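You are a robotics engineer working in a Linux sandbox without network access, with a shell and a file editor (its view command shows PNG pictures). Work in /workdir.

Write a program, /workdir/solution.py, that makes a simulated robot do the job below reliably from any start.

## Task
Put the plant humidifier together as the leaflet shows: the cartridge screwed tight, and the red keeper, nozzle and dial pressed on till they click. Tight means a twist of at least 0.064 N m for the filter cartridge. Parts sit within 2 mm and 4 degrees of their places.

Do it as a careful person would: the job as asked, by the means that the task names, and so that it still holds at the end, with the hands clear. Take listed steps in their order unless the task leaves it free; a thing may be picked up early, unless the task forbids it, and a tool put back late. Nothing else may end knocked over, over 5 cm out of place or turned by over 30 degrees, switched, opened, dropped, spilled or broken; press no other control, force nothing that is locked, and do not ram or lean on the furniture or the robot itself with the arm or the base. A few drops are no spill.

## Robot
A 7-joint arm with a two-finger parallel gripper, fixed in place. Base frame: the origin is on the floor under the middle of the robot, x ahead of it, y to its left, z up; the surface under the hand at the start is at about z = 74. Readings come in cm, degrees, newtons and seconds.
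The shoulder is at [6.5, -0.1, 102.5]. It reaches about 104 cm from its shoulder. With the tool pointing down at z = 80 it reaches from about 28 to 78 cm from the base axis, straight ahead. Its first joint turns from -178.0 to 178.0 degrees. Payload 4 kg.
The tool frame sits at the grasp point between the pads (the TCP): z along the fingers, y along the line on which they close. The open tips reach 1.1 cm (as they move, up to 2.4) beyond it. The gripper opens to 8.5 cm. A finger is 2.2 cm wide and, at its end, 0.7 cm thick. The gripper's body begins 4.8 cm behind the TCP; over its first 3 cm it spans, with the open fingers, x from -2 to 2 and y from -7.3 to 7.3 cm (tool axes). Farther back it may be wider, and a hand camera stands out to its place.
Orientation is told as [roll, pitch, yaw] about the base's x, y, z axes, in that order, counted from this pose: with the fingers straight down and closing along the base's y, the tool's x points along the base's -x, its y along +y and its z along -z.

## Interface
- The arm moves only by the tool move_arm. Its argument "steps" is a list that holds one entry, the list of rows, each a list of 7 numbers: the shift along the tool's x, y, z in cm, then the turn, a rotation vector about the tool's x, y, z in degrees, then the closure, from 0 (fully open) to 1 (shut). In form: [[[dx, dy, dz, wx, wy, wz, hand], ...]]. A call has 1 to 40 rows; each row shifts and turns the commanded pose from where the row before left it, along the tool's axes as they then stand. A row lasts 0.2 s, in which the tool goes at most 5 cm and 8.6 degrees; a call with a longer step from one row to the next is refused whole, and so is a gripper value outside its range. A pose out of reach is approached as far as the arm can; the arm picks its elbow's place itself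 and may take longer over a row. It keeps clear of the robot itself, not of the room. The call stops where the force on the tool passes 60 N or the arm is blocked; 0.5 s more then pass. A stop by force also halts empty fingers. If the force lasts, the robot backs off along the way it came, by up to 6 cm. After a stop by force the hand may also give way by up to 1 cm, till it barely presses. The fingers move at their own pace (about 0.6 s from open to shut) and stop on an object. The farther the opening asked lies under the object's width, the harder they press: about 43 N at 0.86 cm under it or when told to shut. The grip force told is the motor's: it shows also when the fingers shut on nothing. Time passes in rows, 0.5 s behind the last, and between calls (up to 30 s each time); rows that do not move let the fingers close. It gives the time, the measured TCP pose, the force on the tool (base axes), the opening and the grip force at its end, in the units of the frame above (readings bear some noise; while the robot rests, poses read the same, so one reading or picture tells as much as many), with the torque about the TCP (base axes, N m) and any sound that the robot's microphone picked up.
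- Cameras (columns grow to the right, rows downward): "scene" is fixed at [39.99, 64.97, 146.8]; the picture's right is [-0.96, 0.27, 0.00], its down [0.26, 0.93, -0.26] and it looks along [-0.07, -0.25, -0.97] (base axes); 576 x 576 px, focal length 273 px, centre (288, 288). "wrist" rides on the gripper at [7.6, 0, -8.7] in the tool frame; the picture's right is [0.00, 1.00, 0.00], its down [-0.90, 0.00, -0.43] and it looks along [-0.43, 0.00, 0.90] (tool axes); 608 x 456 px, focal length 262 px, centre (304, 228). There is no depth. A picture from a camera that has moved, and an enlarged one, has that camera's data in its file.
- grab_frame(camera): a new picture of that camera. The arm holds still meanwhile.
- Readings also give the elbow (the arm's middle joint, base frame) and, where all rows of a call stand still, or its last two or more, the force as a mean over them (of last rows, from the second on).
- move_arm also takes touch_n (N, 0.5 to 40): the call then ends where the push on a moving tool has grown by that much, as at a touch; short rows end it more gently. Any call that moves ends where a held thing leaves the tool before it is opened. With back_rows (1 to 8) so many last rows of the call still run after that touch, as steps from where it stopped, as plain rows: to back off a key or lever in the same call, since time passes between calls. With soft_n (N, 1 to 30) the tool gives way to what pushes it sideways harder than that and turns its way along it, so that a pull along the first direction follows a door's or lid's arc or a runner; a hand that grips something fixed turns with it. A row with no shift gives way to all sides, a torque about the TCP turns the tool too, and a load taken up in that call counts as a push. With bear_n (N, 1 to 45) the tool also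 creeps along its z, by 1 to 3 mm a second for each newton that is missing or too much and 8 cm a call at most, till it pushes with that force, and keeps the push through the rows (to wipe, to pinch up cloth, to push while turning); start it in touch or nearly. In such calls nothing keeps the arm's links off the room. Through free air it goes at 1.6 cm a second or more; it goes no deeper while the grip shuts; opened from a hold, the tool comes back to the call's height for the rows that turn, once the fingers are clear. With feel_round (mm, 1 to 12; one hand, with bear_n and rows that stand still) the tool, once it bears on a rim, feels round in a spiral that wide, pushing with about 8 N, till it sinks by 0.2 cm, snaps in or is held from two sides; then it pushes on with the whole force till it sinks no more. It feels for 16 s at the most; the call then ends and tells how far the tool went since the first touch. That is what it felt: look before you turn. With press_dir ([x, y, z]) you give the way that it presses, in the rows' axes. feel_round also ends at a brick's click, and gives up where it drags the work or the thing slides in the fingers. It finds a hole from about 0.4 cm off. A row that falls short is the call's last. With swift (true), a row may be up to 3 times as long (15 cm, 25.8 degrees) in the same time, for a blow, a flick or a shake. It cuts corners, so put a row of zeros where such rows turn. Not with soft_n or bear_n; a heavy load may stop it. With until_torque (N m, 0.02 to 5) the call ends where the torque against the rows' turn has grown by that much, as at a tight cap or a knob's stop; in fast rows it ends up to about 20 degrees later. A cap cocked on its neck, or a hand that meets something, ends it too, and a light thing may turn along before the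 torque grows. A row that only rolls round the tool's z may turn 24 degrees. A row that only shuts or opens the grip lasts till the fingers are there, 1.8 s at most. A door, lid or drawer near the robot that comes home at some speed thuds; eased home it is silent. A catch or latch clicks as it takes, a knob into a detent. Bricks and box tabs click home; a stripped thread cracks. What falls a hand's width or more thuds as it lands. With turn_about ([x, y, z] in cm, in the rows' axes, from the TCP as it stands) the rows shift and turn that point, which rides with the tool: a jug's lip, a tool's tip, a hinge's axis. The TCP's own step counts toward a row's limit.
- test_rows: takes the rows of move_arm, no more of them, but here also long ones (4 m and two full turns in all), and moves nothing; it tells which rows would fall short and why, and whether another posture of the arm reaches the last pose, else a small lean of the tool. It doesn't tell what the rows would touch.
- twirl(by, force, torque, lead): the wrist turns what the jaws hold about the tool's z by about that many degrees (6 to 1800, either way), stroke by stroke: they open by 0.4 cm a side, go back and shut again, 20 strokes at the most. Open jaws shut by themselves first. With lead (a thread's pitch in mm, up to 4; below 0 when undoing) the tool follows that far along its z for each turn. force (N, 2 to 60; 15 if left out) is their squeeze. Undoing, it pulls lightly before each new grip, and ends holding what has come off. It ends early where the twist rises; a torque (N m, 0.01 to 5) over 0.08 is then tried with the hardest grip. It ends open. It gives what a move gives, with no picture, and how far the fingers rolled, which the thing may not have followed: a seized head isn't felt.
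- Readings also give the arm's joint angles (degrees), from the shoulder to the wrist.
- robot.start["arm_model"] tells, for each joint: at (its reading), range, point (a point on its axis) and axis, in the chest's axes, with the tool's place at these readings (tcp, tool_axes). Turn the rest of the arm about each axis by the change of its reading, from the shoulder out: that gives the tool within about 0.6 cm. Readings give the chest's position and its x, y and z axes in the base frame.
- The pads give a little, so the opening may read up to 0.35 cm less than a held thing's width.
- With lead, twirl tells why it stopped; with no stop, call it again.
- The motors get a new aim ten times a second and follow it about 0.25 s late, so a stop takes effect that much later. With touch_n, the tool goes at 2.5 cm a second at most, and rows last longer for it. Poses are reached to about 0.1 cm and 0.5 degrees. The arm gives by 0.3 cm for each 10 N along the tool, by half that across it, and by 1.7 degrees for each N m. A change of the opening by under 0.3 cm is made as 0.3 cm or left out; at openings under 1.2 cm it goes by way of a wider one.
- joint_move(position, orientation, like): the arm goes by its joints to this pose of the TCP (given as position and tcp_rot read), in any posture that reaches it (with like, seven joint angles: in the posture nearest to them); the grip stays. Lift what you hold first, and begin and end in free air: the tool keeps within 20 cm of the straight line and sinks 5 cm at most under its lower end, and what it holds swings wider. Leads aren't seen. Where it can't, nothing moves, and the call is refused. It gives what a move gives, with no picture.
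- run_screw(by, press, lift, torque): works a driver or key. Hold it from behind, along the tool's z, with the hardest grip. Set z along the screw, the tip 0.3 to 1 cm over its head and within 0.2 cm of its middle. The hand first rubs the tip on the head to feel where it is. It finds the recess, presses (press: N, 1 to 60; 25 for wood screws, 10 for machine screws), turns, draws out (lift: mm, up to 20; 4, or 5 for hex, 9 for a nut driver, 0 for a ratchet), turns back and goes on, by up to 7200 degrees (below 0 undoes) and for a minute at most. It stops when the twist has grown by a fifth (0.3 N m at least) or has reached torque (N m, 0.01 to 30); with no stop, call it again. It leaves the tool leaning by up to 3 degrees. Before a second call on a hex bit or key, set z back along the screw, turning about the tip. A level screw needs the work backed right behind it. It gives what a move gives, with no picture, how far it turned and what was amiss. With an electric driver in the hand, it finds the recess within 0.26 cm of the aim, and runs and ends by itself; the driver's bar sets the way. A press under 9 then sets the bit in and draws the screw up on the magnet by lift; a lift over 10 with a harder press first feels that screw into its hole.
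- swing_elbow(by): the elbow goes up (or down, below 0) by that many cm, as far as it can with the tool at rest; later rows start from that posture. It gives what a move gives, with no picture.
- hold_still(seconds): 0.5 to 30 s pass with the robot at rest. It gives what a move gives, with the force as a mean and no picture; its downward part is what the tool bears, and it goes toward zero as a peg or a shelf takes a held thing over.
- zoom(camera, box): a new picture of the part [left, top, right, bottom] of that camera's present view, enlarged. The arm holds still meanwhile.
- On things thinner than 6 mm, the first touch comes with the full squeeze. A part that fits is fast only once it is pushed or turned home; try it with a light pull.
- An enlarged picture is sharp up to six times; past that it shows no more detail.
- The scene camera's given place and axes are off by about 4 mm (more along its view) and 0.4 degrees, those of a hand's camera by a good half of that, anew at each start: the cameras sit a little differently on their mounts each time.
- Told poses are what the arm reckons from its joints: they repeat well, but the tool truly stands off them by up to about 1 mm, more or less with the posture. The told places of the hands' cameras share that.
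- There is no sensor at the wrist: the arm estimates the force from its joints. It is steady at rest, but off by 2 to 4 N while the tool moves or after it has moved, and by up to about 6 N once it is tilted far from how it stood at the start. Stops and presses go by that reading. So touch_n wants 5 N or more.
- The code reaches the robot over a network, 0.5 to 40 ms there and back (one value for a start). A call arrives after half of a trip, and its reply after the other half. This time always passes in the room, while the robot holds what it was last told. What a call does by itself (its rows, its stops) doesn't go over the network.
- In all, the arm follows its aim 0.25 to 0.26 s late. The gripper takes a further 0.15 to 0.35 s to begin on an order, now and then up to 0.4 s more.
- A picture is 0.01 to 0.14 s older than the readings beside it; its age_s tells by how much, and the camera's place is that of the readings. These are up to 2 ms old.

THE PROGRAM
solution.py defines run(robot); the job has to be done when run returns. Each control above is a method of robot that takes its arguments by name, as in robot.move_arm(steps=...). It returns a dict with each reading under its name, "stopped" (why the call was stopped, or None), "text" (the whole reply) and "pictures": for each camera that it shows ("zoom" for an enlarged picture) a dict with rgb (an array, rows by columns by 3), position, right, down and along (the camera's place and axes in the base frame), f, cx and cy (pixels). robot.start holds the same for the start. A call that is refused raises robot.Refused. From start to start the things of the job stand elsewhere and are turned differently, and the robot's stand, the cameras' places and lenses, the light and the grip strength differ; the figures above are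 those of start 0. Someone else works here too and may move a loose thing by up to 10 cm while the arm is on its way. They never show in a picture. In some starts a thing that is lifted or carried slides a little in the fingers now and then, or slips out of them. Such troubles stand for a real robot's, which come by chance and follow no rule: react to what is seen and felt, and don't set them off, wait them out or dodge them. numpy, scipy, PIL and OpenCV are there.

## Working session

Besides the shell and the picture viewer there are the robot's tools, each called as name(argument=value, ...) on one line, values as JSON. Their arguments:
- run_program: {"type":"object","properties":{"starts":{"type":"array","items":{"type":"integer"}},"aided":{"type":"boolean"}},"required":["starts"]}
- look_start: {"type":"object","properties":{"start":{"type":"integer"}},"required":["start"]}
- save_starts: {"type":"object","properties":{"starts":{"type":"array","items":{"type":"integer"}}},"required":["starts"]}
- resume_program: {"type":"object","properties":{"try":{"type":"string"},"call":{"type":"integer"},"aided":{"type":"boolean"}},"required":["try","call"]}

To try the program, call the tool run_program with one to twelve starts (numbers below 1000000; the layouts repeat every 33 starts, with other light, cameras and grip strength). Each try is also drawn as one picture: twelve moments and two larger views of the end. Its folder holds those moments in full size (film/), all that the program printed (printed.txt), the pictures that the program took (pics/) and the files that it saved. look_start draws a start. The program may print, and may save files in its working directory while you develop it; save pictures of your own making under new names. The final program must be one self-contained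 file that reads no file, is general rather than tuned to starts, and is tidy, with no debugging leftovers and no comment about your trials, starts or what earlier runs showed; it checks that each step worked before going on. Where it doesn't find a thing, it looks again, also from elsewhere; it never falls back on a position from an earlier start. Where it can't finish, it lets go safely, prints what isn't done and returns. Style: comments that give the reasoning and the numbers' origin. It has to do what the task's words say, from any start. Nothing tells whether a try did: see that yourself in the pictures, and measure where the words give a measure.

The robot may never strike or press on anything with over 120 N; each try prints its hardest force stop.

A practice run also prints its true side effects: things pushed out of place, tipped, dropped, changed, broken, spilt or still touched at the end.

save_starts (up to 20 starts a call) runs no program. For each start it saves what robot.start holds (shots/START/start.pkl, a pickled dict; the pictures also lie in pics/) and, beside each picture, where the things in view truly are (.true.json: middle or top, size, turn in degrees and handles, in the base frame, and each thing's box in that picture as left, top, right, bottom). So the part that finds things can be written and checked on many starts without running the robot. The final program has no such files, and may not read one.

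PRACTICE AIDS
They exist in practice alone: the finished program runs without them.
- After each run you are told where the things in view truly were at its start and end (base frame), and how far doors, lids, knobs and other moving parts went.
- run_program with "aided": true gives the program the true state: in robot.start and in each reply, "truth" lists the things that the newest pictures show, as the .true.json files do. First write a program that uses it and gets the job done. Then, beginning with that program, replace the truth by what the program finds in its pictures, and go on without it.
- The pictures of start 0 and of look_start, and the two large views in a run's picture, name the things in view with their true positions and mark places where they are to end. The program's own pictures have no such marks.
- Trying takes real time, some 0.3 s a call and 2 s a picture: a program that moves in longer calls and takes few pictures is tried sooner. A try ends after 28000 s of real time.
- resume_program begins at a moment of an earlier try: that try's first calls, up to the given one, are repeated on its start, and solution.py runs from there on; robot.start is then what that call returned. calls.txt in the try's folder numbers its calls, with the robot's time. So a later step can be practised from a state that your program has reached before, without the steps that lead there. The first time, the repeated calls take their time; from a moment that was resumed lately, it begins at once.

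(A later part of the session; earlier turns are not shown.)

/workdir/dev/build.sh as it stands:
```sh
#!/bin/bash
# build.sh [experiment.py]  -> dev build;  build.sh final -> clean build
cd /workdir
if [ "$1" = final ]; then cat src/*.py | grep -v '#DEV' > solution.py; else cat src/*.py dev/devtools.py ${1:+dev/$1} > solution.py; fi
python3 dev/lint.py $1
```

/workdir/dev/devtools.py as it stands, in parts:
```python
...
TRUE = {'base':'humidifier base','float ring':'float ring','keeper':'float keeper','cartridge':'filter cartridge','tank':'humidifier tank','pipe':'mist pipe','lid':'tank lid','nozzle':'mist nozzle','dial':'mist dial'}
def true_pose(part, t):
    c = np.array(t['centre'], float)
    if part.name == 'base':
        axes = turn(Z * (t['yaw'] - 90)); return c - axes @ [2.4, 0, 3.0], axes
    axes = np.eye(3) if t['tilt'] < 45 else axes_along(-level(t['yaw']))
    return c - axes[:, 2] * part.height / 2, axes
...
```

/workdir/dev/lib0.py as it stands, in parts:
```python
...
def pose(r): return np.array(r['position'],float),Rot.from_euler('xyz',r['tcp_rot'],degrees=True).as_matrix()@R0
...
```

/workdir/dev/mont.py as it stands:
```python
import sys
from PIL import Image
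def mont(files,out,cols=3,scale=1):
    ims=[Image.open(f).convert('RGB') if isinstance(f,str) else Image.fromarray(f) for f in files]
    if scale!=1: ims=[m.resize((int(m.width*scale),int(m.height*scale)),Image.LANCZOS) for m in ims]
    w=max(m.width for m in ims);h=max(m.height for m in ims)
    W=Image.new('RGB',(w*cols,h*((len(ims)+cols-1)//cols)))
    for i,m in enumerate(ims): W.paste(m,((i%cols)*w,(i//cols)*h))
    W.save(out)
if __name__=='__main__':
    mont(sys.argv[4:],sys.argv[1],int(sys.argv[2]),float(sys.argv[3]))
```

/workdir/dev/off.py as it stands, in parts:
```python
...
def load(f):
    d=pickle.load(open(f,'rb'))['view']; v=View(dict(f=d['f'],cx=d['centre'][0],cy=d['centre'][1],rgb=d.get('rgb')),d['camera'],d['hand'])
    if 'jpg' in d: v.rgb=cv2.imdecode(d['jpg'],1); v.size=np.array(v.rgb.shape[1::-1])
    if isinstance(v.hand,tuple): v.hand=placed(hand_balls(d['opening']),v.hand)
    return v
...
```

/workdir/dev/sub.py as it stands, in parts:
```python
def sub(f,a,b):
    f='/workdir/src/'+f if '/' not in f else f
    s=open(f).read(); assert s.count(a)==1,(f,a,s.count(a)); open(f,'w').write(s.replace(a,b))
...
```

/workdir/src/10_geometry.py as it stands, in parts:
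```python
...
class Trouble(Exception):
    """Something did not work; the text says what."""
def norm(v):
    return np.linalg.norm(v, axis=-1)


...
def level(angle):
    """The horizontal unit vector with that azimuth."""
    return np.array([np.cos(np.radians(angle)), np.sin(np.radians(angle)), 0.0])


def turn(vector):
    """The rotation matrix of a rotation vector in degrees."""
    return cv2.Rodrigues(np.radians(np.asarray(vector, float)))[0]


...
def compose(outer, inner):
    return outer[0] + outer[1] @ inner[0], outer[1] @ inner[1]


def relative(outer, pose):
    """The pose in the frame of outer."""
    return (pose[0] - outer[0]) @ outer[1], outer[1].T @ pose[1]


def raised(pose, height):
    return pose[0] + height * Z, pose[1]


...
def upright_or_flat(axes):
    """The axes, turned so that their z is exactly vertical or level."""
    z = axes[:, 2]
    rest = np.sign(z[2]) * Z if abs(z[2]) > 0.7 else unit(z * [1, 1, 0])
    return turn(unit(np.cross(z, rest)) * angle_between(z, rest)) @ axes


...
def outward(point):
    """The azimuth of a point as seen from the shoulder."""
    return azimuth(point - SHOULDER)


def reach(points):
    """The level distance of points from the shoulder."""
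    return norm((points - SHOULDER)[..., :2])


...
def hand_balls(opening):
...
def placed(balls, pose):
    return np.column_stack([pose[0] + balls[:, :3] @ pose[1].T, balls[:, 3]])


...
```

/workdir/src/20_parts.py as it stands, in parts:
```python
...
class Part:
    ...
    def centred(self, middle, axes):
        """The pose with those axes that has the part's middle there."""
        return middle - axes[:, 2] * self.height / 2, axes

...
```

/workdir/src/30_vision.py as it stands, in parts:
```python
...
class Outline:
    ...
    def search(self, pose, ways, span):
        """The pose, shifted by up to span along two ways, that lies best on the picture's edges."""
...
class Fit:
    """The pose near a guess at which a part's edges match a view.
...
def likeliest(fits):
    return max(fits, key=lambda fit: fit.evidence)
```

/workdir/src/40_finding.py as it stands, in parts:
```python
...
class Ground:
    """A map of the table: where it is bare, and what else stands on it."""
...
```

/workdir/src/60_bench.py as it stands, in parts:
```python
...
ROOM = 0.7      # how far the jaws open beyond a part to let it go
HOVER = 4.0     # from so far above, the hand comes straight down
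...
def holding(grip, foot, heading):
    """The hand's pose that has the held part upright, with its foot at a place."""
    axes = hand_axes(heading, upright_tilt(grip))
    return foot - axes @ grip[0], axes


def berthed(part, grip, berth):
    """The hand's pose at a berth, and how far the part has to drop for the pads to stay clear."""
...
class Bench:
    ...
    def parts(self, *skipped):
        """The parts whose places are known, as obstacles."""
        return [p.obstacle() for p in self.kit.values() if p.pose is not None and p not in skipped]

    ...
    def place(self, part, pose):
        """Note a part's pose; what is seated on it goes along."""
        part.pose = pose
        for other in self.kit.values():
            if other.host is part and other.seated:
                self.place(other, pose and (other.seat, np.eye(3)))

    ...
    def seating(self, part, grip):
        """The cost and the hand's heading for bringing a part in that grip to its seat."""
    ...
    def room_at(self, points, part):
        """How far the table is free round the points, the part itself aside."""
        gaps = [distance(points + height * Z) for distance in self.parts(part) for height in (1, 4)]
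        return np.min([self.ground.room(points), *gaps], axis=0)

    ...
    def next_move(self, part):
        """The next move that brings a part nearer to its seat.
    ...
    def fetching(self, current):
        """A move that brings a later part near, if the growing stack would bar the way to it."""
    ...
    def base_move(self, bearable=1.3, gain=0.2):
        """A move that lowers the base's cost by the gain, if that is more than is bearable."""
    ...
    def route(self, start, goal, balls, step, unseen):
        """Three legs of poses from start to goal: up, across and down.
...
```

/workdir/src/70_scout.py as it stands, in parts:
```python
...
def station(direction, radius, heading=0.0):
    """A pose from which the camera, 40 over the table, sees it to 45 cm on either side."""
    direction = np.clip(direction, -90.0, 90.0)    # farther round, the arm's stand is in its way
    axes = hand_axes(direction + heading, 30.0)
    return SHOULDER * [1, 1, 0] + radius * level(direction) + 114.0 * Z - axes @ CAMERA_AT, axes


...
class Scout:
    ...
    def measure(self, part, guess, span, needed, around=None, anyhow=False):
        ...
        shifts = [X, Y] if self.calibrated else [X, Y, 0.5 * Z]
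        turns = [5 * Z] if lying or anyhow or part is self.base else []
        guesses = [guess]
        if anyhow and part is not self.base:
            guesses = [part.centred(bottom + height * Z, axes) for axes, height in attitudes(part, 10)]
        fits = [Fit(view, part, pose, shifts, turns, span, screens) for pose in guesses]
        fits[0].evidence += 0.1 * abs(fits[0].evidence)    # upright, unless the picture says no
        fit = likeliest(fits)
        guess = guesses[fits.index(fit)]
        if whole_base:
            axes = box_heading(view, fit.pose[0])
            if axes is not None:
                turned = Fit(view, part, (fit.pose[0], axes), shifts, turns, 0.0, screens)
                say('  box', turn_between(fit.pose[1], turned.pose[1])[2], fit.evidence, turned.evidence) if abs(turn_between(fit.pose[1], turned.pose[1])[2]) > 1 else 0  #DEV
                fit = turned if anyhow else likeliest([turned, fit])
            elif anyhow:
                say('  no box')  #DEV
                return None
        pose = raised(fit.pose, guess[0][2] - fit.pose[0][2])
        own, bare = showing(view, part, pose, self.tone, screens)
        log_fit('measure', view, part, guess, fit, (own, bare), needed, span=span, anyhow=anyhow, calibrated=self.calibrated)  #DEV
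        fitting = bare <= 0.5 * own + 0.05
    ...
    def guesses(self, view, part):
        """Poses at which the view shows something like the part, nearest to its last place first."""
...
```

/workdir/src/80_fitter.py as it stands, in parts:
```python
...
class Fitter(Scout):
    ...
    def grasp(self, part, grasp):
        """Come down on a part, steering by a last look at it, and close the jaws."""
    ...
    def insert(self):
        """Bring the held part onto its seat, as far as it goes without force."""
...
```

```bash
cd /workdir; cat dev/off.py dev/t_meas.py dev/show.py dev/t_at.py dev/sub.py; ls runs | tail -30; grep -h "measure.* pipe" runs/02[345]*/log.txt | grep -v REJECT | awk '{print}' | cut -c1-150 | tail -5
```

```text
# offline helper: loads the source files into a namespace
import glob, pickle, sys, os, time
src=''.join(open(f).read() for f in sorted(glob.glob('/workdir/src/*.py')))+open('/workdir/dev/devtools.py').read()
exec(compile(src,'src','exec'))
sys.path.insert(0,'/workdir/dev')
from mont import mont
def load(f):
    d=pickle.load(open(f,'rb'))['view']; v=View(dict(f=d['f'],cx=d['centre'][0],cy=d['centre'][1],rgb=d.get('rgb')),d['camera'],d['hand'])
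    if 'jpg' in d: v.rgb=cv2.imdecode(d['jpg'],1); v.size=np.array(v.rgb.shape[1::-1])
    if isinstance(v.hand,tuple): v.hand=placed(hand_balls(d['opening']),v.hand)
    return v
def overlay(view,part,pose,obstacles=(),k=1.0,img=None,col=(255,0,255)):
    im=cv2.resize(view.rgb,None,fx=k,fy=k,interpolation=cv2.INTER_CUBIC) if img is None else img
    o=Outline(view,part,pose,obstacles)
    for p in o.pixels(pose):
        cv2.circle(im,(int(round((p[0]*k-.5)*16)),int(round((p[1]*k-.5)*16))),14,col,-1,cv2.LINE_AA,4)
    return im
GR=float(os.environ.get('GR',2.5))
exec(open('/workdir/dev/off.py').read())
import collections
RES=[]
def log_fit(what, view, part, guess, fit, share, needed, hand=None, **more): RES.append((fit,share))
class FakeArm:
    def close_up(self,*a): return self.v
def replay(d, only=None):
    s=Scout.__new__(Scout); s.arm=FakeArm(); s.bench=Bench(); s.kit=s.bench.kit; s.base=s.bench.base; s.held=None; T={}
    for f in sorted(glob.glob(d+'/k*.pkl')):
        k=pickle.load(open(f,'rb')); T.update(k['truth'])
        if 'tone' in k: s.tone=k['tone']
        if int(f.split('/')[-1][1:4])>int(os.environ.get('UPTO',999)): break
        if '_measure_' not in f or (only and k['part'] not in only): continue
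        for n,p in s.kit.items(): p.pose=true_pose(p,T[TRUE[n]]) if TRUE[n] in T else None; p.tumbled=False
        p=s.kit[k['part']]; tp=p.pose; p.tumbled=k.get('anyhow',p.name=='cartridge'); s.calibrated=k.get('calibrated',int(f.split('/')[-1][1:4])>20)
        s.arm.v=load(f); s.measure(p,k['guess'],k.get('span',1.3),0,anyhow=p.tumbled)
        fit,share=RES[-1]; mid=lambda q:q[0]+q[1][:,2]*p.height/2
        e=mid(fit.pose)-mid(tp) if tp else np.full(3,99.)
        yield f,p,fit,share,e,angle_between(fit.pose[1][:,2],tp[1][:,2]) if tp else 0,norm(mid(k['guess'])-mid(tp)) if tp else 99
if __name__=='__main__':
    only=[a for a in sys.argv[1:] if '/' not in a]
    for d in [a for a in sys.argv[1:] if '/' in a]:
        R=collections.defaultdict(list)
        for f,p,fit,share,e,ang,off in replay(d,only):
            R[p.name,off<2].append((fit.support,norm(e[:2]),ang,f.split('/')[-1][1:4]))
        print(d)
        for (n,right),v in sorted(R.items()):
            a=np.array([x[:3] for x in v])
            if right: print('  ',n,len(v),'sup %.2f (#%s) %.2f'%(a[:,0].min(),v[a[:,0].argmin()][3],np.median(a[:,0])),'err %.2f max %.2f'%(np.median(a[:,1]),a[:,1].max()),np.round(a[:,2]).astype(int)[:24] if a[:,2].max()>0 else '')
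            else: print('  ',n,len(v),'WRONG sup max %.2f (#%s)'%(a[:,0].max(),v[a[:,0].argmax()][3]))
exec(open('/workdir/dev/off.py').read())
kit=make_kit(); ims=[]
for f in sys.argv[2:]:
    d=pickle.load(open(f,'rb')); v=load(f)
    try: im=overlay(v,kit[d['part']],d['pose'])
    except Exception as e: im=v.rgb.copy()
    cv2.putText(im,f.split('/')[-1][:-4],(5,20),0,.6,(255,255,0),1); ims.append(im)
c=int(sys.argv[1]); mont(ims,'/workdir/v/a.png',c,min(1,3/c))
exec(open('/workdir/dev/off.py').read())
def bench_at(d,upto,seated=()):
    b=Bench(); fs=sorted(glob.glob(d+'/k*.pkl')); T={}; views=[]; first=True
    for f in fs:
        k=pickle.load(open(f,'rb')); n=int(f.split('/')[-1][1:4])
        if n>upto: break
        if 'cal_' in f and first:
            first=False
            for nm,p in b.kit.items(): p.pose=true_pose(p,T[TRUE[nm]])
            b.ground=Ground(views,b.kit.values(),74.)
        T.update(k['truth'])
        if first and 'survey' in f: views.append((load(f),k['tone']))
    for nm,p in b.kit.items(): p.pose=true_pose(p,T[TRUE[nm]])
    for nm in seated: b.kit[nm].seated=b.kit[nm].done=True
    return b
def draw(b,marks=()):
    g=b.ground; im=np.dstack([(g.to_clutter<0)*255,np.clip(g.to_border*25,0,255),g.to_border*0]).astype(np.uint8); im=cv2.resize(im,None,fx=3,fy=3,interpolation=0)
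    P=lambda p: tuple(((p[:2]+120)*6).astype(int))
    for p in b.kit.values(): cv2.circle(im,P(p.middle),int(p.radius*6),(0,0,255),1)
    for m in marks: cv2.drawMarker(im,P(m),(255,255,255),0,8)
    return im[630:1410,600:1440][::-1]
def sub(f,a,b):
    f='/workdir/src/'+f if '/' not in f else f
    s=open(f).read(); assert s.count(a)==1,(f,a,s.count(a)); open(f,'w').write(s.replace(a,b))
def cut(f,a,b,new):
    f='/workdir/src/'+f if '/' not in f else f
    s=open(f).read(); assert s.count(a)==1,(f,a,s.count(a)); i=s.index(a); j=s.index(b,i+1) if b else len(s); open(f,'w').write(s[:i]+new+s[j:])
018_start2
018_start8
019_start0
019_start1
019_start2
019_start3
020_start0
020_start1
020_start2
020_start3
021_start1
022_start1
023_start1
023_start4
023_start5
023_start6
024_start10
024_start11
024_start12
024_start4
024_start7
024_start9
025_start12
025_start13
025_start14
025_start15
025_start16
025_start17
025_start18
025_start19
 381   measure #119 pipe sup 0.85 fill 0.96/0.00 moved [0.08 0.04 0.  ] turn 0.0 ERR [-0.04  0.11 -0.07] ang 0 tilt 0
 393   measure #125 pipe sup 0.72 fill 0.44/0.00 moved [ 0.   -0.03  0.  ] turn 0.0 ERR [-0.04  0.08 -0.07] ang 0 tilt 0
 426   measure #129 pipe sup 0.83 fill 0.51/0.00 moved [ 0.04 -0.04  0.  ] turn 0.0 ERR [-0.06  0.06 -0.07] ang 0 tilt 0
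 456   measure #139 pipe sup 0.81 fill 0.23/0.00 moved [ 0.04 -0.04  0.  ] turn 0.0 ERR [-0.06  0.09 -0.07] ang 0 tilt 0
 499   measure #150 pipe sup 0.84 fill 0.32/0.00 moved [0.01 0.01 0.  ] turn 0.0 ERR [-0.01  0.11 -0.07] ang 0 tilt 0
```

```bash
cd /workdir; for d in runs/02[345]*; do grep -H -A3 "  peek" $d/log.txt | grep "measure" | awk '{print}' | sed 's/runs.//; s/log.txt//; s/  */ /g' ; done | awk '{s=0; for(i=1;i<=NF;i++) if($i=="sup") s=$(i+1); if (s<0.72) print}' | cut -c1-160
```

```text
023_start1/- 147 measure #60 base sup 0.65 fill 0.57/0.04 moved [-0.08 0.05 0. ] turn 0.3 ERR [-0.02 -0.07 -0.09] ang 0 tilt 0
023_start4/- 92 < 116.70 [49.3, 33.7, 84.08] [-0.2, 4.5, -121.6] F [-0.3, 0.3, 0.0] M [-0.4, -0.14, 0.04] w 1.20 0.10 ['stopped in row 11: the held thing left t
023_start4/- 128 measure #55 base sup 0.58 fill 0.26/0.00 moved [-0.02 -0.09 0. ] turn 0.2 ERR [ 0.05 -0.04 -0.03] ang 0 tilt 0
023_start4/- 375 < 641.00 [43.91, 51.49, 90.19] [0.0, 10.2, -126.0] F [0.9, -0.3, -1.2] M [-0.07, 0.33, -0.01] w 2.52 0.10 ['stopped in row 7: the held thing le
023_start5/- 225 measure #73 base sup 0.71 fill 0.58/0.00 moved [0. 0.06 0. ] turn 0.0 ERR [-0.01 0.02 -0.02] ang -0 tilt 0
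023_start6/- 79 measure #32 base sup 0.65 fill 0.59/0.08 moved [ 0.02 -0.01 0. ] turn 0.4 ERR [ 0.09 0.04 -0.01] ang -1 tilt 0
023_start6/- 268 measure #88 base sup 0.69 fill 0.61/0.00 moved [-0.01 0.03 0. ] turn -0.2 ERR [ 0.03 0.03 -0.01] ang -0 tilt 0
024_start10/- 117 measure #46 base sup 0.70 fill 0.39/0.00 moved [0.02 0.02 0. ] turn 0.3 ERR [-0.08 -0.02 0.02] ang 0 tilt 0
024_start10/- 300 < 535.70 [36.7, 61.68, 88.1] [0.0, 4.8, -116.8] F [-0.7, 1.2, -0.2] M [-0.14, 0.05, -0.32] w 2.52 0.10 ['stopped in row 5: the held thing left
024_start10/- 567 < 918.00 [37.45, 36.05, 90.32] [3.5, -12.6, -118.0] F [-0.7, -0.5, 2.3] M [-0.09, 0.16, -0.18] w 1.60 0.00 ['heard: thud', 'stopped in row 24:
024_start10/- 601 measure #168 base sup 0.56 fill 0.39/0.01 moved [-0.13 0.21 0. ] turn 0.8 ERR [-0.06 0.26 0.02] ang 1 tilt 0
024_start4/- 142 measure #57 base sup 0.71 fill 0.27/0.00 moved [ 0.06 -0.05 0. ] turn 0.8 ERR [ 0.04 -0.01 -0.01] ang 0 tilt 0
024_start4/- 499 measure #150 pipe sup 0.52 fill 0.36/0.00 moved [0.09 0.12 0. ] turn 0.0 ERR [ 0.05 0.27 -0.01] ang 0 tilt 0
024_start4/- 546 measure #153 pipe sup 0.65 fill 0.32/0.00 moved [ 0.12 -0.27 0. ] turn 0.0 ERR [ 0.17 0.09 -0.01] ang 0 tilt 0
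024_start4/- 596 measure #163 base sup 0.70 fill 0.19/0.03 moved [-0.1 -0.08 0. ] turn 0.3 ERR [ 0.01 0.12 -0.01] ang 0 tilt 0
024_start7/- 564 measure #173 base sup 0.69 fill 0.00/0.00 moved [ 0.24 -0.06 0. ] turn 0.6 ERR [ 0.24 -0.07 -0.03] ang 0 tilt 0
024_start9/- 119 measure #46 base sup 0.71 fill 0.68/0.08 moved [ 0.02 -0.01 0. ] turn -0.1 ERR [ 0. -0.01 0.02] ang -0 tilt 0
025_start13/- 77 measure #32 base sup 0.65 fill 0.38/0.12 moved [-0.09 0.02 0. ] turn 0.1 ERR [-0.02 0.04 0.07] ang -0 tilt 0
025_start14/- 80 measure #39 base sup 0.68 fill 0.70/0.01 moved [0.02 0.06 0. ] turn 0.1 ERR [ 0.06 0. -0.02] ang 0 tilt 0
025_start15/- 82 measure #31 base sup 0.66 fill 0.51/0.14 moved [ 0.02 -0.15 0. ] turn 0.4 ERR [ 0.04 -0.16 -0.09] ang 0 tilt 0
025_start17/- 139 measure #60 base sup 0.67 fill 0.52/0.07 moved [ 0.05 -0.04 0. ] turn 0.2 ERR [-0.05 0.05 -0.03] ang 0 tilt 0
025_start18/- 115 measure #44 base sup 0.68 fill 0.58/0.07 moved [0.01 0.01 0. ] turn 0.3 ERR [-0.08 0.09 -0. ] ang 0 tilt 0
025_start18/- 289 < 420.40 [21.03, 50.32, 83.87] [-0.1, -0.1, -106.7] F [-0.9, 0.8, -0.9] M [-0.22, -0.33, -0.29] w 1.64 0.10 ['stopped in row 6: the held thing
025_start19/- 300 measure #100 base sup 0.69 fill 0.50/0.00 moved [0.03 0.03 0. ] turn -0.2 ERR [-0.08 0.03 -0.07] ang 0 tilt 0
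025_start19/- 555 measure #161 base sup 0.66 fill 0.13/0.00 moved [0.07 0.21 0. ] turn -0.6 ERR [ 0.03 0.27 -0.07] ang -1 tilt 0
```

```bash
cd /workdir; cat > dev/t_ms.py <<'E'
exec(open('/workdir/dev/off.py').read())
import re
files=[]
for d in sorted(glob.glob('runs/02[345]*')):
    L=open(d+'/log.txt').read().split('\n')
    for i,l in enumerate(L):
        if '  peek' in l:
            for m in L[i+1:i+4]:
                g=re.search(r'measure #(\d+) (\w+)',m)
                if g and g.group(2) in ('pipe','tank'): files.append(d+'/k%03d_measure_%s.pkl'%(int(g.group(1)),g.group(2))); break
print(len(files))
for f in files:
    k=pickle.load(open(f,'rb')); v=load(f); b=Bench(); T=k['truth']
    for n,p in b.kit.items(): p.pose=true_pose(p,T[TRUE[n]]) if TRUE[n] in T else None
    p=b.kit[k['part']]; tp=p.pose
    if tp is None: continue
    scr=b.parts(p); g=k['guess']
    t=time.time()
    f0=Fit(v,p,g,[X,Y],[],0.6,scr)
    fs=[f0]+[Fit(v,p,(f0.pose[0]+0.18*level(a),g[1]),[X,Y],[],0,scr) for a in range(0,360,60)]+[Fit(v,p,g,[X,Y],[],0,scr)]
    f1=likeliest(fs)
    if norm(f1.pose[0]-f0.pose[0])>0.03 or f0.support<0.7: print(f[5:], 'sup %.2f -> %.2f'%(f0.support,f1.support), (f0.pose[0]-tp[0])[:2], (f1.pose[0]-tp[0])[:2], 'guess',(g[0]-tp[0])[:2], fs.index(f1), '%.1fs'%(time.time()-t))
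E
python3 dev/t_ms.py
```

```text
49
```

```bash
cd /workdir; python3 - <<'E'
exec(open('/workdir/dev/off.py').read())
for n in (150,153):
    f='runs/024_start4/k%03d_measure_pipe.pkl'%n
    k=pickle.load(open(f,'rb')); print(k['truth'].keys(), k['guess'][0], k['pose'][0], k['support'])
    print({a:b['centre'] for a,b in k['truth'].items()})
E
grep -n "" runs/024_start4/log.txt | sed -n '/ 499 /,/ 560 /p' | cut -c1-170 | head -50
```

```text
dict_keys(['mist pipe', 'thumb knob', 'tank lid', 'humidifier leaflet', 'float ring', 'heat sink', 'mist dial', 'humidifier base', 'filter cartridge', 'humidifier tank', 'mist nozzle', 'purple name label']) [60.86 41.74 77.39] [60.95 41.87 77.39] 0.5172366698463702
{'mist pipe': [60.9, 41.6, 84.9], 'thumb knob': [41.9, 71.3, 75.3], 'tank lid': [60.9, 41.7, 89.1], 'humidifier leaflet': [75.3, 67.7, 87.3], 'float ring': [59.2, 44.2, 78.1], 'heat sink': [29.6, 67.5, 75.5], 'mist dial': [59.0, 28.3, 74.9], 'humidifier base': [58.9, 40.2, 77.0], 'filter cartridge': [62.7, 38.9, 79.0], 'humidifier tank': [60.9, 41.6, 83.4], 'mist nozzle': [57.6, 39.4, 95.0], 'purple name label': [89.8, 15.6, 78.7]}
dict_keys(['mist pipe', 'thumb knob', 'tank lid', 'humidifier leaflet', 'float ring', 'heat sink', 'mist dial', 'humidifier base', 'filter cartridge', 'humidifier tank', 'mist nozzle', 'purple name label']) [60.95 41.87 77.39] [61.07 41.59 77.39] 0.6485561522496763
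{'mist pipe': [60.9, 41.5, 84.9], 'thumb knob': [41.9, 71.3, 75.3], 'tank lid': [60.9, 41.5, 89.1], 'humidifier leaflet': [75.3, 67.7, 87.3], 'float ring': [59.2, 44.2, 78.1], 'heat sink': [29.6, 67.5, 75.5], 'mist dial': [59.0, 28.3, 74.9], 'humidifier base': [58.9, 40.2, 77.0], 'filter cartridge': [62.7, 38.9, 79.0], 'humidifier tank': [60.9, 41.5, 83.4], 'mist nozzle': [57.8, 39.5, 94.8], 'purple name label': [89.8, 15.6, 78.7]}
214: 499   measure #150 pipe sup 0.52 fill 0.36/0.00 moved [0.09 0.12 0.  ] turn 0.0 ERR [ 0.05  0.27 -0.01] ang 0 tilt 0
215: 504   grip #151 nozzle sup 0.77 fill None moved [0.01 0.01 0.01] turn 0.1 ERR [ 0.03 -0.03  0.08] ang 0 tilt 1
216: 508   above [0.   0.01 0.4 ]
217: 510   down [0.05 0.04 0.99] [ 1.  -1.2  0.2] True
218: 512   press 10.00 21.15 0.94 [ 0.9 -0.2 10.2] False
219: 514   press 14.00 21.09 0.88 [ 0.8  0.2 13.3] False
220: 520   down [0.06 0.07 0.91] [-0.1  0.   0.4] True
221: 522   press 10.00 21.11 0.90 [ 0.1 -0.4  9.6] False
222: 524   press 14.00 21.10 0.89 [ 0.8  0.3 14. ] False
223: 527    < 890.40 [60.96, 41.92, 95.13] [0.0, 11.4, -144.3] F [0.37, -0.32, 7.71] M [-0.23, 0.13, -0.1] w 3.36 33.20 ['the tool went since the first touch: [0.14, 0.16
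224: 528   felt [0.22 0.22 0.93] [-1.7 -2.1  8.3]
225: 532   down [0.23 0.25 0.91] [ 0.  -0.3  0.2] True
226: 534   press 10.00 21.11 0.90 [ 0.7 -1.1  9.3] False
227: 536   press 14.00 21.11 0.90 [ 0.  -0.8 13.9] False
228: 538   caught 0.91
229: 540   peek 4 0 0
230: 545   grip #152 nozzle sup 0.73 fill None moved [-0.03 -0.02 -0.05] turn 0.8 ERR [-0.08 -0.03  0.04] ang 1 tilt 4
231: 546   measure #153 pipe sup 0.65 fill 0.32/0.00 moved [ 0.12 -0.27  0.  ] turn 0.0 ERR [ 0.17  0.09 -0.01] ang 0 tilt 0
232: 551   grip #154 nozzle sup 0.59 fill None moved [ 0.02  0.01 -0.23] turn 1.9 ERR [-0.06 -0.06 -0.26] ang 2 tilt 3
233: 555   above [-0.01 -0.01  0.45]
234: 557   down [-0.03 -0.05  0.53] [-0.6  0.   2.7] True
235: 559   press 10.00 20.88 0.41 [-0.5  0.2  8. ] False
236: 561   press 14.50 20.83 0.36 [-1.2 -0.3 13.2] False
237: 563   press 19.00 20.66 0.19 [ 0.1 -0.5 16.6] False
238: 564    < 938.60 [60.57, 41.32, 94.13] [0.0, 15.0, -142.5] F [1.1, 0.6, 18.2] M [-0.18, 0.14, 0.0] w 3.36 33.70 ['heard: snap']
239: 565   press 23.50 20.14 -0.33 [ 1.1  0.4 18.2] True
240: 571 DONE nozzle 948.80
241: 572   measure #155 nozzle sup 0.73 fill 1.00/0.00 moved [-0.22 -0.05  0.  ] turn 0.0 ERR [-0.05  0.04  0.04] ang 0 tilt 0
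242: 575   station 32.94 41.98 0.06 missing []
243: 576   measure #157 base sup 0.77 fill 0.36/0.11 moved [ 0.14 -0.    0.  ] turn -0.4 ERR [ 0.1   0.2  -0.01] ang 0 tilt 0
244: 577   measure #158 dial sup 0.82 fill 1.00/0.00 moved [0.05 0.05 0.  ] turn 0.0 ERR [ 0.05  0.02 -0.01] ang 0 tilt 0
245: 577 move dial 0.75 tilt 15.00 None
246: 586   measure #161 dial sup 0.69 fill 0.93/0.00 moved [-0.06 -0.04  0.  ] turn 0.0 ERR [-0.01 -0.02 -0.01] ang 0 tilt 0
247: 592   took dial 2.56 34.70 miss [ 0.01 -0.07 -0.01]
248: 592   peek 4 0 0
249: 594   across 7 [ 51.  42.  11.  94.   4.  33. -40.] off [  7.   0.  11.   0. -12.  -1.  10.]
250: 595   grip #162 dial sup 0.87 fill None moved [0.03 0.01 0.07] turn 0.4 ERR [0.02 0.02 0.08] ang 1 tilt 1
251: 596   measure #163 base sup 0.70 fill 0.19/0.03 moved [-0.1  -0.08  0.  ] turn 0.3 ERR [ 0.01  0.12 -0.01] ang 0 tilt 0
252: 601   grip #164 dial sup 0.90 fill None moved [0.01 0.   0.02] turn 0.0 ERR [-0.01  0.05  0.03] ang 0 tilt 1
253: 613   above [-0.05  0.02  0.43]
254: 615   down [ 0.01 -0.03  0.18] [-1.1  1.  -2.1] True
255: 617   press 10.00 5.87 0.15 [ 0.3 -1.1  9.8] False
256: 619   press 14.50 5.87 0.15 [-0.5 -0.4 15.1] False
257: 621   press 19.00 5.86 0.14 [-0.1 -0.2 18.6] False
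258: 622    < 1016.60 [53.25, 36.56, 79.62] [-0.7, 16.1, -172.4] F [2.4, 1.6, 22.1] M [-0.11, -0.15, -0.01] w 2.56 34.70 ['heard: snap']
259: 623   press 23.50 5.62 -0.09 [ 1.5  1.7 20.3] True
260: 629 DONE dial 1026.90
261: 630   measure #165 dial sup 0.77 fill 0.79/0.00 moved [0.05 0.02 0.  ] turn 0.0 ERR [ 0.01  0.05 -0.06] ang 0 tilt 0
262: 633   station 37.54 51.97 0.01 missing []
263: 634   box -1.17 299.97 273.51
```

```bash
cd /workdir; sed -i 's/if norm(f1.pose\[0\]-f0.pose\[0\])>0.03 or f0.support<0.7/if "24_start4" in f or norm(f1.pose[0]-f0.pose[0])>0.03/' dev/t_ms.py; python3 dev/t_ms.py; python3 dev/show.py 2 runs/024_start4/k150*.pkl runs/024_start4/k153*.pkl
```

```text
49
024_start4/k128_measure_tank.pkl sup 0.79 -> 0.79 [-0.02 -0.05] [-0.02 -0.05] guess [-0.05  0.16] 0 0.7s
024_start4/k139_measure_pipe.pkl sup 0.81 -> 0.81 [-0.04 -0.01] [-0.04 -0.01] guess [0.03 0.07] 0 0.4s
024_start4/k150_measure_pipe.pkl sup 0.91 -> 0.91 [-0.    0.03] [-0.    0.03] guess [-0.04  0.14] 0 0.4s
024_start4/k153_measure_pipe.pkl sup 0.82 -> 0.82 [0.01 0.06] [0.01 0.06] guess [0.05 0.37] 0 0.4s
```

View /workdir/v/a.png

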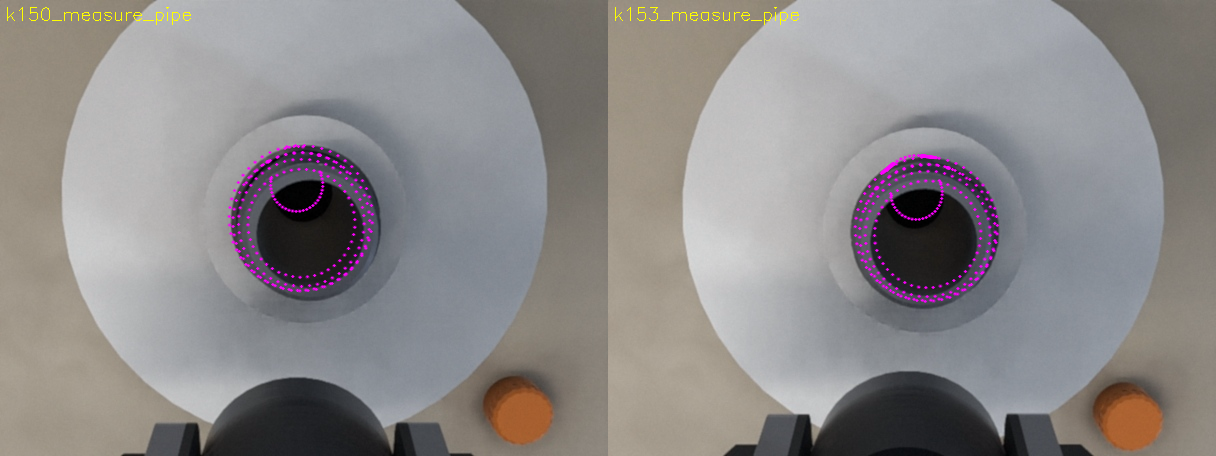

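```bash
cd /workdir; python3 - <<'E'
import re
s=open('dev/t_ms.py').read()
s=s.replace("scr=b.parts(p); g=k['guess']","""g=k['guess']
    for n in ('tank','pipe','lid'):
        q=b.kit[n]; q.seated=q.pose is not None and q.pose[0][2]>76 and norm((q.pose[0]-tp[0])[:2])<.5
    b.place(p,g); scr=b.parts(p)""")
open('dev/t_ms.py','w').write(s)
E
python3 dev/t_ms.py
```

```text
49
024_start4/k128_measure_tank.pkl sup 0.79 -> 0.79 [-0.02 -0.05] [-0.02 -0.05] guess [-0.05  0.16] 0 0.7s
024_start4/k139_measure_pipe.pkl sup 0.81 -> 0.81 [-0.04 -0.01] [-0.04 -0.01] guess [0.03 0.07] 0 0.4s
024_start4/k150_measure_pipe.pkl sup 0.91 -> 0.91 [-0.    0.03] [-0.    0.03] guess [-0.04  0.14] 0 0.3s
024_start4/k153_measure_pipe.pkl sup 0.59 -> 0.82 [0.19 0.08] [0.01 0.06] guess [0.05 0.37] 4 0.3s
```

```bash
cd /workdir; python3 - <<'E'
import sys; sys.path.insert(0,'dev')
from sub import *
sub('70_scout.py',"""        guess = guesses[fits.index(fit)]
""","""        guess = guesses[fits.index(fit)]
        if part.pose and fit.support < 0.75:    # close circles may have been taken for each other
            starts = [(fit.pose[0] + 0.18 * level(a), fit.pose[1]) for a in range(0, 360, 60)]
            fit = likeliest([fit] + [Fit(view, part, pose, shifts, turns, 0.0, screens)
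                                     for pose in starts])
""")
E
cat dev/t_plan.py; grep -H "TRUTH moved" runs/0{19,2}*/log.txt | sed 's/runs.//; s/log.txt//; s/  */ /g' | cut -c1-150 | head -50
```

```text
exec(open('/workdir/dev/off.py').read())
import json
def truth_of(s):
    T={}
    for f in glob.glob(f'/workdir/shots/{s}/**/*.true.json',recursive=True):
        d=json.load(open(f)); d=d if isinstance(d,list) else d.get('things',d)
        for t in d: T[t['name']]=t
    return T
def bench_of(s):
    d=f'runs/014_start{s}'; b=Bench(); T=pickle.load(open(d+'/truth.pkl','rb'))
    for n,p in b.kit.items(): p.pose=true_pose(p,T[TRUE[n]])
    views=[]; tone=None
    for i in (2,1,3):
        v=load(sorted(glob.glob(d+'/k*survey.pkl'))[i]); tone=table_tone(v,tone); views.append((v,tone))
    b.ground=Ground(views,b.kit.values(),74); return b
def carry(b,p,hand,berth):
    grip=relative(hand,p.pose); b.place(p,compose(raised(*[berthed(p,grip,berth)[0],-berthed(p,grip,berth)[1]]),grip))
if __name__=='__main__':
  for s in map(int,sys.argv[1:]):
    b=bench_of(s); base=b.base; t0=time.time()
    st=lambda: f'r={norm((base.pose[0]-SHOULDER)[:2]):.0f} box={wrap(azimuth(base.pose[1][:,0])-outward(base.pose[0])):.0f} c={b.base_cost(base.pose):.2f}'
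    out=[f'{s:2d} '+st()]
    m=b.base_move()
    if m: p0=base.pose[0]; carry(b,base,m.grasp.hand,m.berth); out.append('-> '+st()+' by %.0f'%norm(p0-base.pose[0]))
    for n,p in list(b.kit.items())[1:]:
        o=n[:4]
        for i in range(4):
            m=b.next_move(p)
            if not m: o+=' NONE'; break
            o+=' %.0f'%heading_and_tilt(m.grasp.hand[1])[1]+('' if m.part is p else m.part.name)
            if m.berth is None: break
            o+='q%d'%m.berth.quarters; carry(b,m.part,m.grasp.hand,m.berth)
        out.append(o); p.pose=(p.seat,np.eye(3)); p.seated=p.done=True
    print(' | '.join(out),'%.0fs'%(time.time()-t0),flush=True)
020_start0/: 121 TRUTH moved humidifier tank [28.3, 64.7, 79.0] [36.1, 68.4, 79.0] last seen at call 118
020_start1/: 573 TRUTH moved mist dial [51.4, 23.4, 74.9] [49.4, 15.4, 74.9] last seen at call 570
020_start2/: 69 TRUTH moved float ring [38.9, 36.6, 74.7] [44.7, 36.6, 74.7] last seen at call 60
023_start1/: 110 TRUTH moved humidifier tank [41.9, 45.9, 79.0] [37.1, 51.5, 79.0] last seen at call 107
023_start4/: 96 TRUTH moved float ring [47.4, 32.1, 74.7] [44.1, 27.2, 74.7] last seen at call 83
023_start4/: 244 TRUTH moved filter cartridge [39.1, 40.7, 75.3] [47.5, 40.1, 75.3] last seen at call 235
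023_start4/: 379 TRUTH moved humidifier tank [44.0, 51.6, 79.0] [46.7, 49.2, 79.0] last seen at call 366
023_start5/: 411 TRUTH moved mist nozzle [53.7, 23.9, 75.3] [57.3, 15.4, 75.3] last seen at call 408
024_start10/: 571 TRUTH moved mist dial [37.4, 35.1, 74.9] [34.0, 37.4, 74.9] last seen at call 560
024_start4/: 184 TRUTH moved filter cartridge [39.1, 40.7, 75.3] [43.5, 32.5, 75.3] last seen at call 181
024_start7/: 427 TRUTH moved tank lid [57.6, 28.3, 75.4] [61.8, 36.0, 75.4] last seen at call 424
025_start12/: 327 TRUTH moved humidifier tank [26.4, 52.9, 79.0] [27.3, 59.7, 79.0] last seen at call 324
025_start16/: 162 TRUTH moved float keeper [40.0, 29.3, 74.7] [45.5, 31.0, 74.7] last seen at call 159
025_start17/: 35 TRUTH moved humidifier base [51.4, 43.4, 77.0] [42.6, 40.0, 77.0] last seen at call 32grep: runs/019*/log.txt: No such file or directory
```

```bash
cd /workdir; cat > dev/t_fuzz.py <<'E'
exec(open('/workdir/dev/t_at.py').read())
def say(*a): pass
def first_bench(d):
    b=Bench(); T={}; views=[]
    for f in sorted(glob.glob(d+'/k*.pkl')):
        k=pickle.load(open(f,'rb'))
        if 'cal_' in f: break
        T.update(k['truth'])
        if 'survey' in f: views.append((load(f),k['tone']))
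    for nm,p in b.kit.items(): p.pose=true_pose(p,T[TRUE[nm]])
    b.ground=Ground(views,b.kit.values(),74.)
    return b
def displace(b,p,rng):
    for _ in range(50):
        d=rng.uniform(6,10)*level(rng.uniform(0,360)); pose=(p.pose[0]+d,p.pose[1])
        if p.name=='cartridge' and rng.random()<.5: pose=p.centred(p.middle+d,turn(Z*rng.uniform(0,360))@p.pose[1])
        pts=placed(p.balls,pose)[:,:3]*[1,1,0]+74*Z
        if b.room_at(pts,p).min()>1.5: b.place(p,pose); return d
def play(b,rng,victim):
    log=[]; hand=station(outward(b.base.pose[0]),52)
    for part in b.steps:
        for i in range(7):
            move=b.base_move() or b.fetching(part) or b.next_move(part)
            if move.part.name==victim and (move.berth is None or rng.random()<.5):
                d=displace(b,move.part,rng); victim=None; log.append('MOVED %s to r=%.0f'%(move.part.name,reach(move.part.middle))); continue
            p=move.part; grip=relative(move.grasp.hand,p.pose)
            b.route(hand,raised(move.grasp.hand,HOVER),hand_balls(move.grasp.opening),3.5,0)
            b.place(p,None); balls=np.vstack([hand_balls(p.waist),placed(p.balls,grip)])
            if move.berth:
                goal,drop=berthed(p,grip,move.berth); b.route(move.grasp.hand,raised(goal,2),balls,2.,0)
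                foot,axes=compose(goal,grip); b.place(p,(foot-drop*Z,upright_or_flat(axes))); log.append(p.name[:4]+'>')
            else:
                h=b.seating(p,grip)[1]; goal=holding(grip,p.mouth+1.2*Z,h); b.route(move.grasp.hand,goal,balls,2.,0)
                b.place(p,(p.seat,np.eye(3))); p.seated=p.done=True; goal=holding(grip,p.seat,h)
            b.route(raised(goal,HOVER),hand,hand_balls(p.waist+ROOM),3.5,0)
            if part.done: break
        else: raise Trouble('loop '+part.name)
    return log
if __name__=='__main__':
  for d in sys.argv[2:]:
    b=first_bench(d); poses={n:p.pose for n,p in b.kit.items()}
    for j,victim in enumerate(['cartridge','dial','nozzle','pipe','lid','tank','keeper','float ring','dial','cartridge']):
        rng=np.random.default_rng([int(sys.argv[1]),j,int(d.split('start')[1])])
        for n,p in b.kit.items(): p.pose=poses[n]; p.seated=p.done=False
        t=time.time()
        try: r=' '.join(play(b,rng,victim))
        except Trouble as e: r='FAIL %s | %s'%(e,{n:(round(reach(p.middle)),round(norm((p.middle-b.base.pose[0])[:2]))) for n,p in b.kit.items() if p.pose and not p.seated and b.base.pose})
        print(d[5:],j,victim,r,'%.0fs'%(time.time()-t),flush=True)
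E
(OMP_NUM_THREADS=1 OPENBLAS_NUM_THREADS=1 timeout 560 python3 dev/t_fuzz.py 0 runs/023_start{1,4,5,6} runs/024_start{7,9,10,11} > v/f0.txt 2>&1 &
OMP_NUM_THREADS=1 OPENBLAS_NUM_THREADS=1 timeout 560 python3 dev/t_fuzz.py 0 runs/025_start{12,13,14,15,16,17,18,19} > v/f1.txt 2>&1; wait); cat v/f0.txt v/f1.txt | cut -c1-170
```

```text
023_start1 0 cartridge base> MOVED cartridge to r=42 cart> cart> 11s
023_start1 1 dial base> cart> cart> MOVED dial to r=55 11s
023_start1 2 nozzle base> cart> cart> MOVED nozzle to r=65 11s
023_start1 3 pipe base> cart> cart> MOVED pipe to r=71 12s
023_start1 4 lid base> cart> cart> MOVED lid to r=47 12s
023_start1 5 tank base> cart> cart> MOVED tank to r=65 12s
023_start1 6 keeper base> MOVED keeper to r=68 cart> cart> 12s
023_start1 7 float ring base> MOVED float ring to r=51 cart> cart> 11s
023_start1 8 dial base> cart> cart> MOVED dial to r=55 12s
023_start1 9 cartridge base> MOVED cartridge to r=42 cart> cart> 11s
023_start4 0 cartridge cart> MOVED cartridge to r=49 cart> cart> dial> 11s
023_start4 1 dial cart> cart> MOVED dial to r=80 dial> 10s
023_start4 2 nozzle cart> cart> dial> MOVED nozzle to r=58 10s
023_start4 3 pipe cart> cart> dial> MOVED pipe to r=76 10s
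023_start4 4 lid cart> cart> dial> MOVED lid to r=72 10s
023_start4 5 tank cart> cart> dial> MOVED tank to r=73 10s
023_start4 6 keeper MOVED keeper to r=58 cart> cart> dial> 10s
023_start4 7 float ring MOVED float ring to r=53 cart> cart> dial> 10s
023_start4 8 dial cart> cart> dial> MOVED dial to r=51 11s
023_start4 9 cartridge MOVED cartridge to r=51 cart> dial> 9s
023_start5 0 cartridge cart> MOVED cartridge to r=47 8s
023_start5 1 dial cart> MOVED dial to r=64 9s
023_start5 2 nozzle cart> MOVED nozzle to r=56 9s
023_start5 3 pipe cart> MOVED pipe to r=80 9s
023_start5 4 lid cart> MOVED lid to r=54 9s
023_start5 5 tank cart> MOVED tank to r=61 9s
023_start5 6 keeper MOVED keeper to r=43 cart> 9s
023_start5 7 float ring MOVED float ring to r=57 cart> 9s
023_start5 8 dial cart> MOVED dial to r=64 9s
023_start5 9 cartridge MOVED cartridge to r=47 cart> 8s
023_start6 0 cartridge cart> cart> MOVED cartridge to r=59 10s
023_start6 1 dial cart> cart> MOVED dial to r=45 10s
023_start6 2 nozzle cart> cart> MOVED nozzle to r=44 10s
023_start6 3 pipe cart> cart> MOVED pipe to r=67 10s
023_start6 4 lid cart> cart> MOVED lid to r=65 10s
023_start6 5 tank cart> cart> MOVED tank to r=70 11s
023_start6 6 keeper MOVED keeper to r=53 cart> cart> 11s
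023_start6 7 float ring MOVED float ring to r=47 cart> cart> 11s
023_start6 8 dial cart> cart> MOVED dial to r=47 11s
023_start6 9 cartridge MOVED cartridge to r=64 cart> cart> 11s
024_start7 0 cartridge base> MOVED cartridge to r=52 tank> cart> 11s
024_start7 1 dial base> cart> cart> MOVED dial to r=41 11s
024_start7 2 nozzle base> cart> cart> MOVED nozzle to r=74 12s
024_start7 3 pipe base> cart> cart> MOVED pipe to r=68 12s
024_start7 4 lid base> cart> cart> MOVED lid to r=53 12s
024_start7 5 tank base> cart> cart> MOVED tank to r=63 12s
024_start7 6 keeper base> MOVED keeper to r=69 cart> cart> 11s
024_start7 7 float ring base> MOVED float ring to r=38 cart> cart> 12s
024_start7 8 dial base> cart> cart> MOVED dial to r=43 12s
024_start7 9 cartridge base> MOVED cartridge to r=66 cart> cart> 12s
024_start9 0 cartridge base> cart> MOVED cartridge to r=46 11s
024_start9 1 dial base> cart> MOVED dial to r=43 11s
024_start9 2 nozzle base> cart> MOVED nozzle to r=40 11s
025_start12 0 cartridge base> cart> cart> MOVED cartridge to r=42 10s
025_start12 1 dial base> cart> cart> MOVED dial to r=41 10s
025_start12 2 nozzle base> cart> cart> MOVED nozzle to r=48 10s
025_start12 3 pipe base> cart> cart> MOVED pipe to r=48 11s
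025_start12 4 lid base> cart> cart> MOVED lid to r=60 11s
025_start12 5 tank base> cart> cart> MOVED tank to r=49 11s
025_start12 6 keeper base> MOVED keeper to r=45 cart> cart> 10s
025_start12 7 float ring base> MOVED float ring to r=44 cart> cart> 11s
025_start12 8 dial base> cart> cart> MOVED dial to r=48 10s
025_start12 9 cartridge base> MOVED cartridge to r=37 cart> 10s
025_start13 0 cartridge MOVED cartridge to r=51 cart> cart> 9s
025_start13 1 dial cart> MOVED dial to r=62 9s
025_start13 2 nozzle cart> MOVED nozzle to r=54 9s
025_start13 3 pipe cart> MOVED pipe to r=84 8s
025_start13 4 lid cart> MOVED lid to r=76 8s
025_start13 5 tank cart> MOVED tank to r=58 9s
025_start13 6 keeper MOVED keeper to r=54 cart> 9s
025_start13 7 float ring MOVED float ring to r=45 cart> 9s
025_start13 8 dial cart> MOVED dial to r=56 9s
025_start13 9 cartridge MOVED cartridge to r=46 cart> 8s
025_start14 0 cartridge MOVED cartridge to r=38 cart> 10s
025_start14 1 dial cart> MOVED dial to r=70 10s
025_start14 2 nozzle cart> MOVED nozzle to r=43 11s
025_start14 3 pipe cart> MOVED pipe to r=64 11s
025_start14 4 lid cart> MOVED lid to r=55 11s
025_start14 5 tank cart> MOVED tank to r=52 12s
025_start14 6 keeper MOVED keeper to r=39 cart> 10s
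025_start14 7 float ring MOVED float ring to r=61 cart> 10s
025_start14 8 dial cart> MOVED dial to r=61 11s
025_start14 9 cartridge cart> MOVED cartridge to r=44 10s
025_start15 0 cartridge cart> cart> MOVED cartridge to r=51 9s
025_start15 1 dial cart> cart> MOVED dial to r=63 9s
025_start15 2 nozzle cart> cart> MOVED nozzle to r=36 9s
025_start15 3 pipe cart> cart> MOVED pipe to r=67 9s
025_start15 4 lid cart> cart> MOVED lid to r=45 9s
025_start15 5 tank cart> cart> MOVED tank to r=51 10s
025_start15 6 keeper MOVED keeper to r=36 cart> cart> 10s
025_start15 7 float ring MOVED float ring to r=33 cart> cart> 10s
025_start15 8 dial cart> cart> MOVED dial to r=55 10s
025_start15 9 cartridge MOVED cartridge to r=44 cart> cart> 10s
025_start16 0 cartridge base> MOVED cartridge to r=54 base> cart> 12s
025_start16 1 dial base> cart> MOVED dial to r=65 12s
025_start16 2 nozzle base> cart> MOVED nozzle to r=55 12s
025_start16 3 pipe base> cart> MOVED pipe to r=69 12s
025_start16 4 lid base> cart> MOVED lid to r=68 12s
025_start16 5 tank base> cart> MOVED tank to r=68 12s
025_start16 6 keeper base> MOVED keeper to r=43 cart> 11s
025_start16 7 float ring base> MOVED float ring to r=55 cart> 12s
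025_start16 8 dial base> cart> MOVED dial to r=64 12s
025_start16 9 cartridge base> MOVED cartridge to r=57 cart> cart> 13s
025_start17 0 cartridge MOVED cartridge to r=51 cart> 10s
025_start17 1 dial cart> MOVED dial to r=61 11s
025_start17 2 nozzle cart> MOVED nozzle to r=48 12s
025_start17 3 pipe cart> MOVED pipe to r=78 11s
```

```bash
cd /workdir; dev/build.sh final; wc -l solution.py; cat dev/lint.py
```

```text
unused local radius circle
unused local z circle
unused local middle lining
unused local half_sizes lining
unused local points lambda
unused local pose edges
unused local eye edges
unused local hull __init__
unused local warmth table_tone
unused local pale table_tone
unused local tone showing
unused local seen showing
unused local pixels showing
unused local rim sightings
unused local closure follow
unused local skipped parts
unused local balls rate
unused local bottom grasps
unused local centre fan
unused local bottom measure
unused local attempt insert
unused globals set()
unused members {'fitted', 'best', 'moved', 'merit', 'likeness'}
long lines [179, 873, 1073, 1126, 1200, 1209, 1226, 1397, 1408, 1417, 1452, 1486, 1489, 1544, 1604, 1611, 1615, 1628, 1637, 1643, 1730, 1881]
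1955 solution.py
import ast,builtins,sys,symtable,re
src=open('/workdir/solution.py').read(); top=symtable.symtable(src,'s','exec')
defined={s.get_name() for s in top.get_symbols() if s.is_assigned() or s.is_imported() or s.is_namespace()}|set(dir(builtins))
used=set()
def walk(t):
    for s in t.get_symbols():
        if s.is_referenced() and (s.is_global() or t is top):
            used.add(s.get_name())
            if s.get_name() not in defined: print('UNDEFINED',s.get_name(),t.get_name())
        if t.get_type()=='function' and s.is_local() and not s.is_referenced() and s.get_name() not in ('_','self') and not s.get_name().startswith('.') and not any(s.get_name() in [q.get_name() for q in c.get_symbols()] for c in t.get_children()) and 'final' in sys.argv: print('unused local',s.get_name(),t.get_name())
    for c in t.get_children(): walk(c)
walk(top)
tree=ast.parse(src)
attrs={n.attr for n in ast.walk(tree) if isinstance(n,ast.Attribute)}
known={n.name for n in ast.walk(tree) if isinstance(n,ast.FunctionDef)}|{n.attr for n in ast.walk(tree) if isinstance(n,ast.Attribute) and isinstance(n.ctx,ast.Store)}|defined|{t.id for c in ast.walk(tree) if isinstance(c,ast.ClassDef) for n in c.body if isinstance(n,ast.Assign) for t in ast.walk(n) if isinstance(t,ast.Name)}
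for n in ast.walk(tree):
    if isinstance(n,ast.Attribute) and n.attr not in known:
        o=n.value; name=o.id if isinstance(o,ast.Name) else o.attr if isinstance(o,ast.Attribute) else ''
        if name in ('self','arm','bench','part','base','held','host','fitter','view','fit','ground'): print('NO ATTR',name,n.attr,n.lineno)
if 'final' in sys.argv:
    print('unused globals',defined-set(dir(builtins))-used-{'run'})
    loaded={n.attr for n in ast.walk(tree) if isinstance(n,ast.Attribute) and isinstance(n.ctx,ast.Load)}
    print('unused members',{k for k in known-defined-loaded-used if not k.startswith('__')})
    print('long lines',[i+1 for i,l in enumerate(src.split('\n')) if len(l)>100])
```

```bash
cd /workdir; awk 'length>100 && !/#DEV/ {print FILENAME": "FNR": "$0}' src/*.py
```

```text
src/10_geometry.py: 170:     """The pose, shifted towards or from the shoulder as far as the arm needs; None if that fails."""
src/50_arm.py: 41:         poses = [pose for a, b in zip([self.pose, *poses], poses) for pose in poses_along(a, b, 4.5, 8.0)]
src/60_bench.py: 107:         return [(self.top, "table"), (self.top + (lid.rise + 1.1 if lid.seated else FLOOR), "white")]
src/60_bench.py: 160:             groups = [[holding(standing_grip(part, t), bottom, outward(bottom) + h) for h in HEADINGS]
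src/60_bench.py: 234:                 for grasp, quarters, heading in product(grasps, (1, -1) if lying else (0,), HEADINGS):
src/60_bench.py: 243:                             later[heading, quarters] = self.standing_up(part, compose(pose, grip), onward)
src/60_bench.py: 260:             move = cheapest(Move(g.cost + self.seating(part, relative(g.hand, start))[0], part, g, None)
src/70_scout.py: 44:         return self.bench.parts(part) + [p.obstacle(compose(self.arm.pose, self.grip)) for p in held]
src/70_scout.py: 55:         """Make sure that nothing in view has been moved, for the plans count on the parts' places."""
src/70_scout.py: 66:         """Take the hand to a pose: quickly up and across, and down after a glance, feeling its way."""
src/70_scout.py: 103:             guesses = [part.centred(bottom + height * Z, axes) for axes, height in attitudes(part, 10)]
src/70_scout.py: 140:         """Poses at which the view shows something like the part, nearest to its last place first."""
src/70_scout.py: 143:             shown = next((self.kit[name] for name in ("lid", "tank") if self.kit[name].seated), part)
src/70_scout.py: 198:         for aside, radius, heading in product((0, 15, -15, 30, -30), (42, 52, 62), range(-90, 91, 45)):
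src/70_scout.py: 260:             fit = likeliest(Fit(view, self.base, (self.base.pose[0] + depth * ray, self.base.pose[1]),
src/70_scout.py: 268:             slopes.append(np.hstack([np.eye(3), -axes, -np.cross(np.radians(axes.T), at - view.eye).T]))
src/70_scout.py: 272:         slopes, seen = np.vstack(slopes) * sizes / 0.06, np.concatenate(seen) / 0.06    # a fit's error
src/70_scout.py: 286:         """See how the part sits in the fingers: it may have slid down between the pads, or turned."""
src/70_scout.py: 295:                        [0.12 * ahead, 0.1 * across, 0.12 * Z], [2 * across, 0.7 * ahead], 0.35, screens)
src/70_scout.py: 301:             return fit.support - 3.0 * (shift @ ahead) ** 2 - min(0.06, 0.2 * abs(shift[2]) + swing / 70)
src/80_fitter.py: 80:                 move = self.bench.berthing(part, grasps, False) or self.bench.berthing(part, grasps, True)
src/80_fitter.py: 237:             loads = np.arange(max(10.0, arm.load + 4.0), np.clip(arm.reply["grip_force"], 30, 46), 4.5)
```

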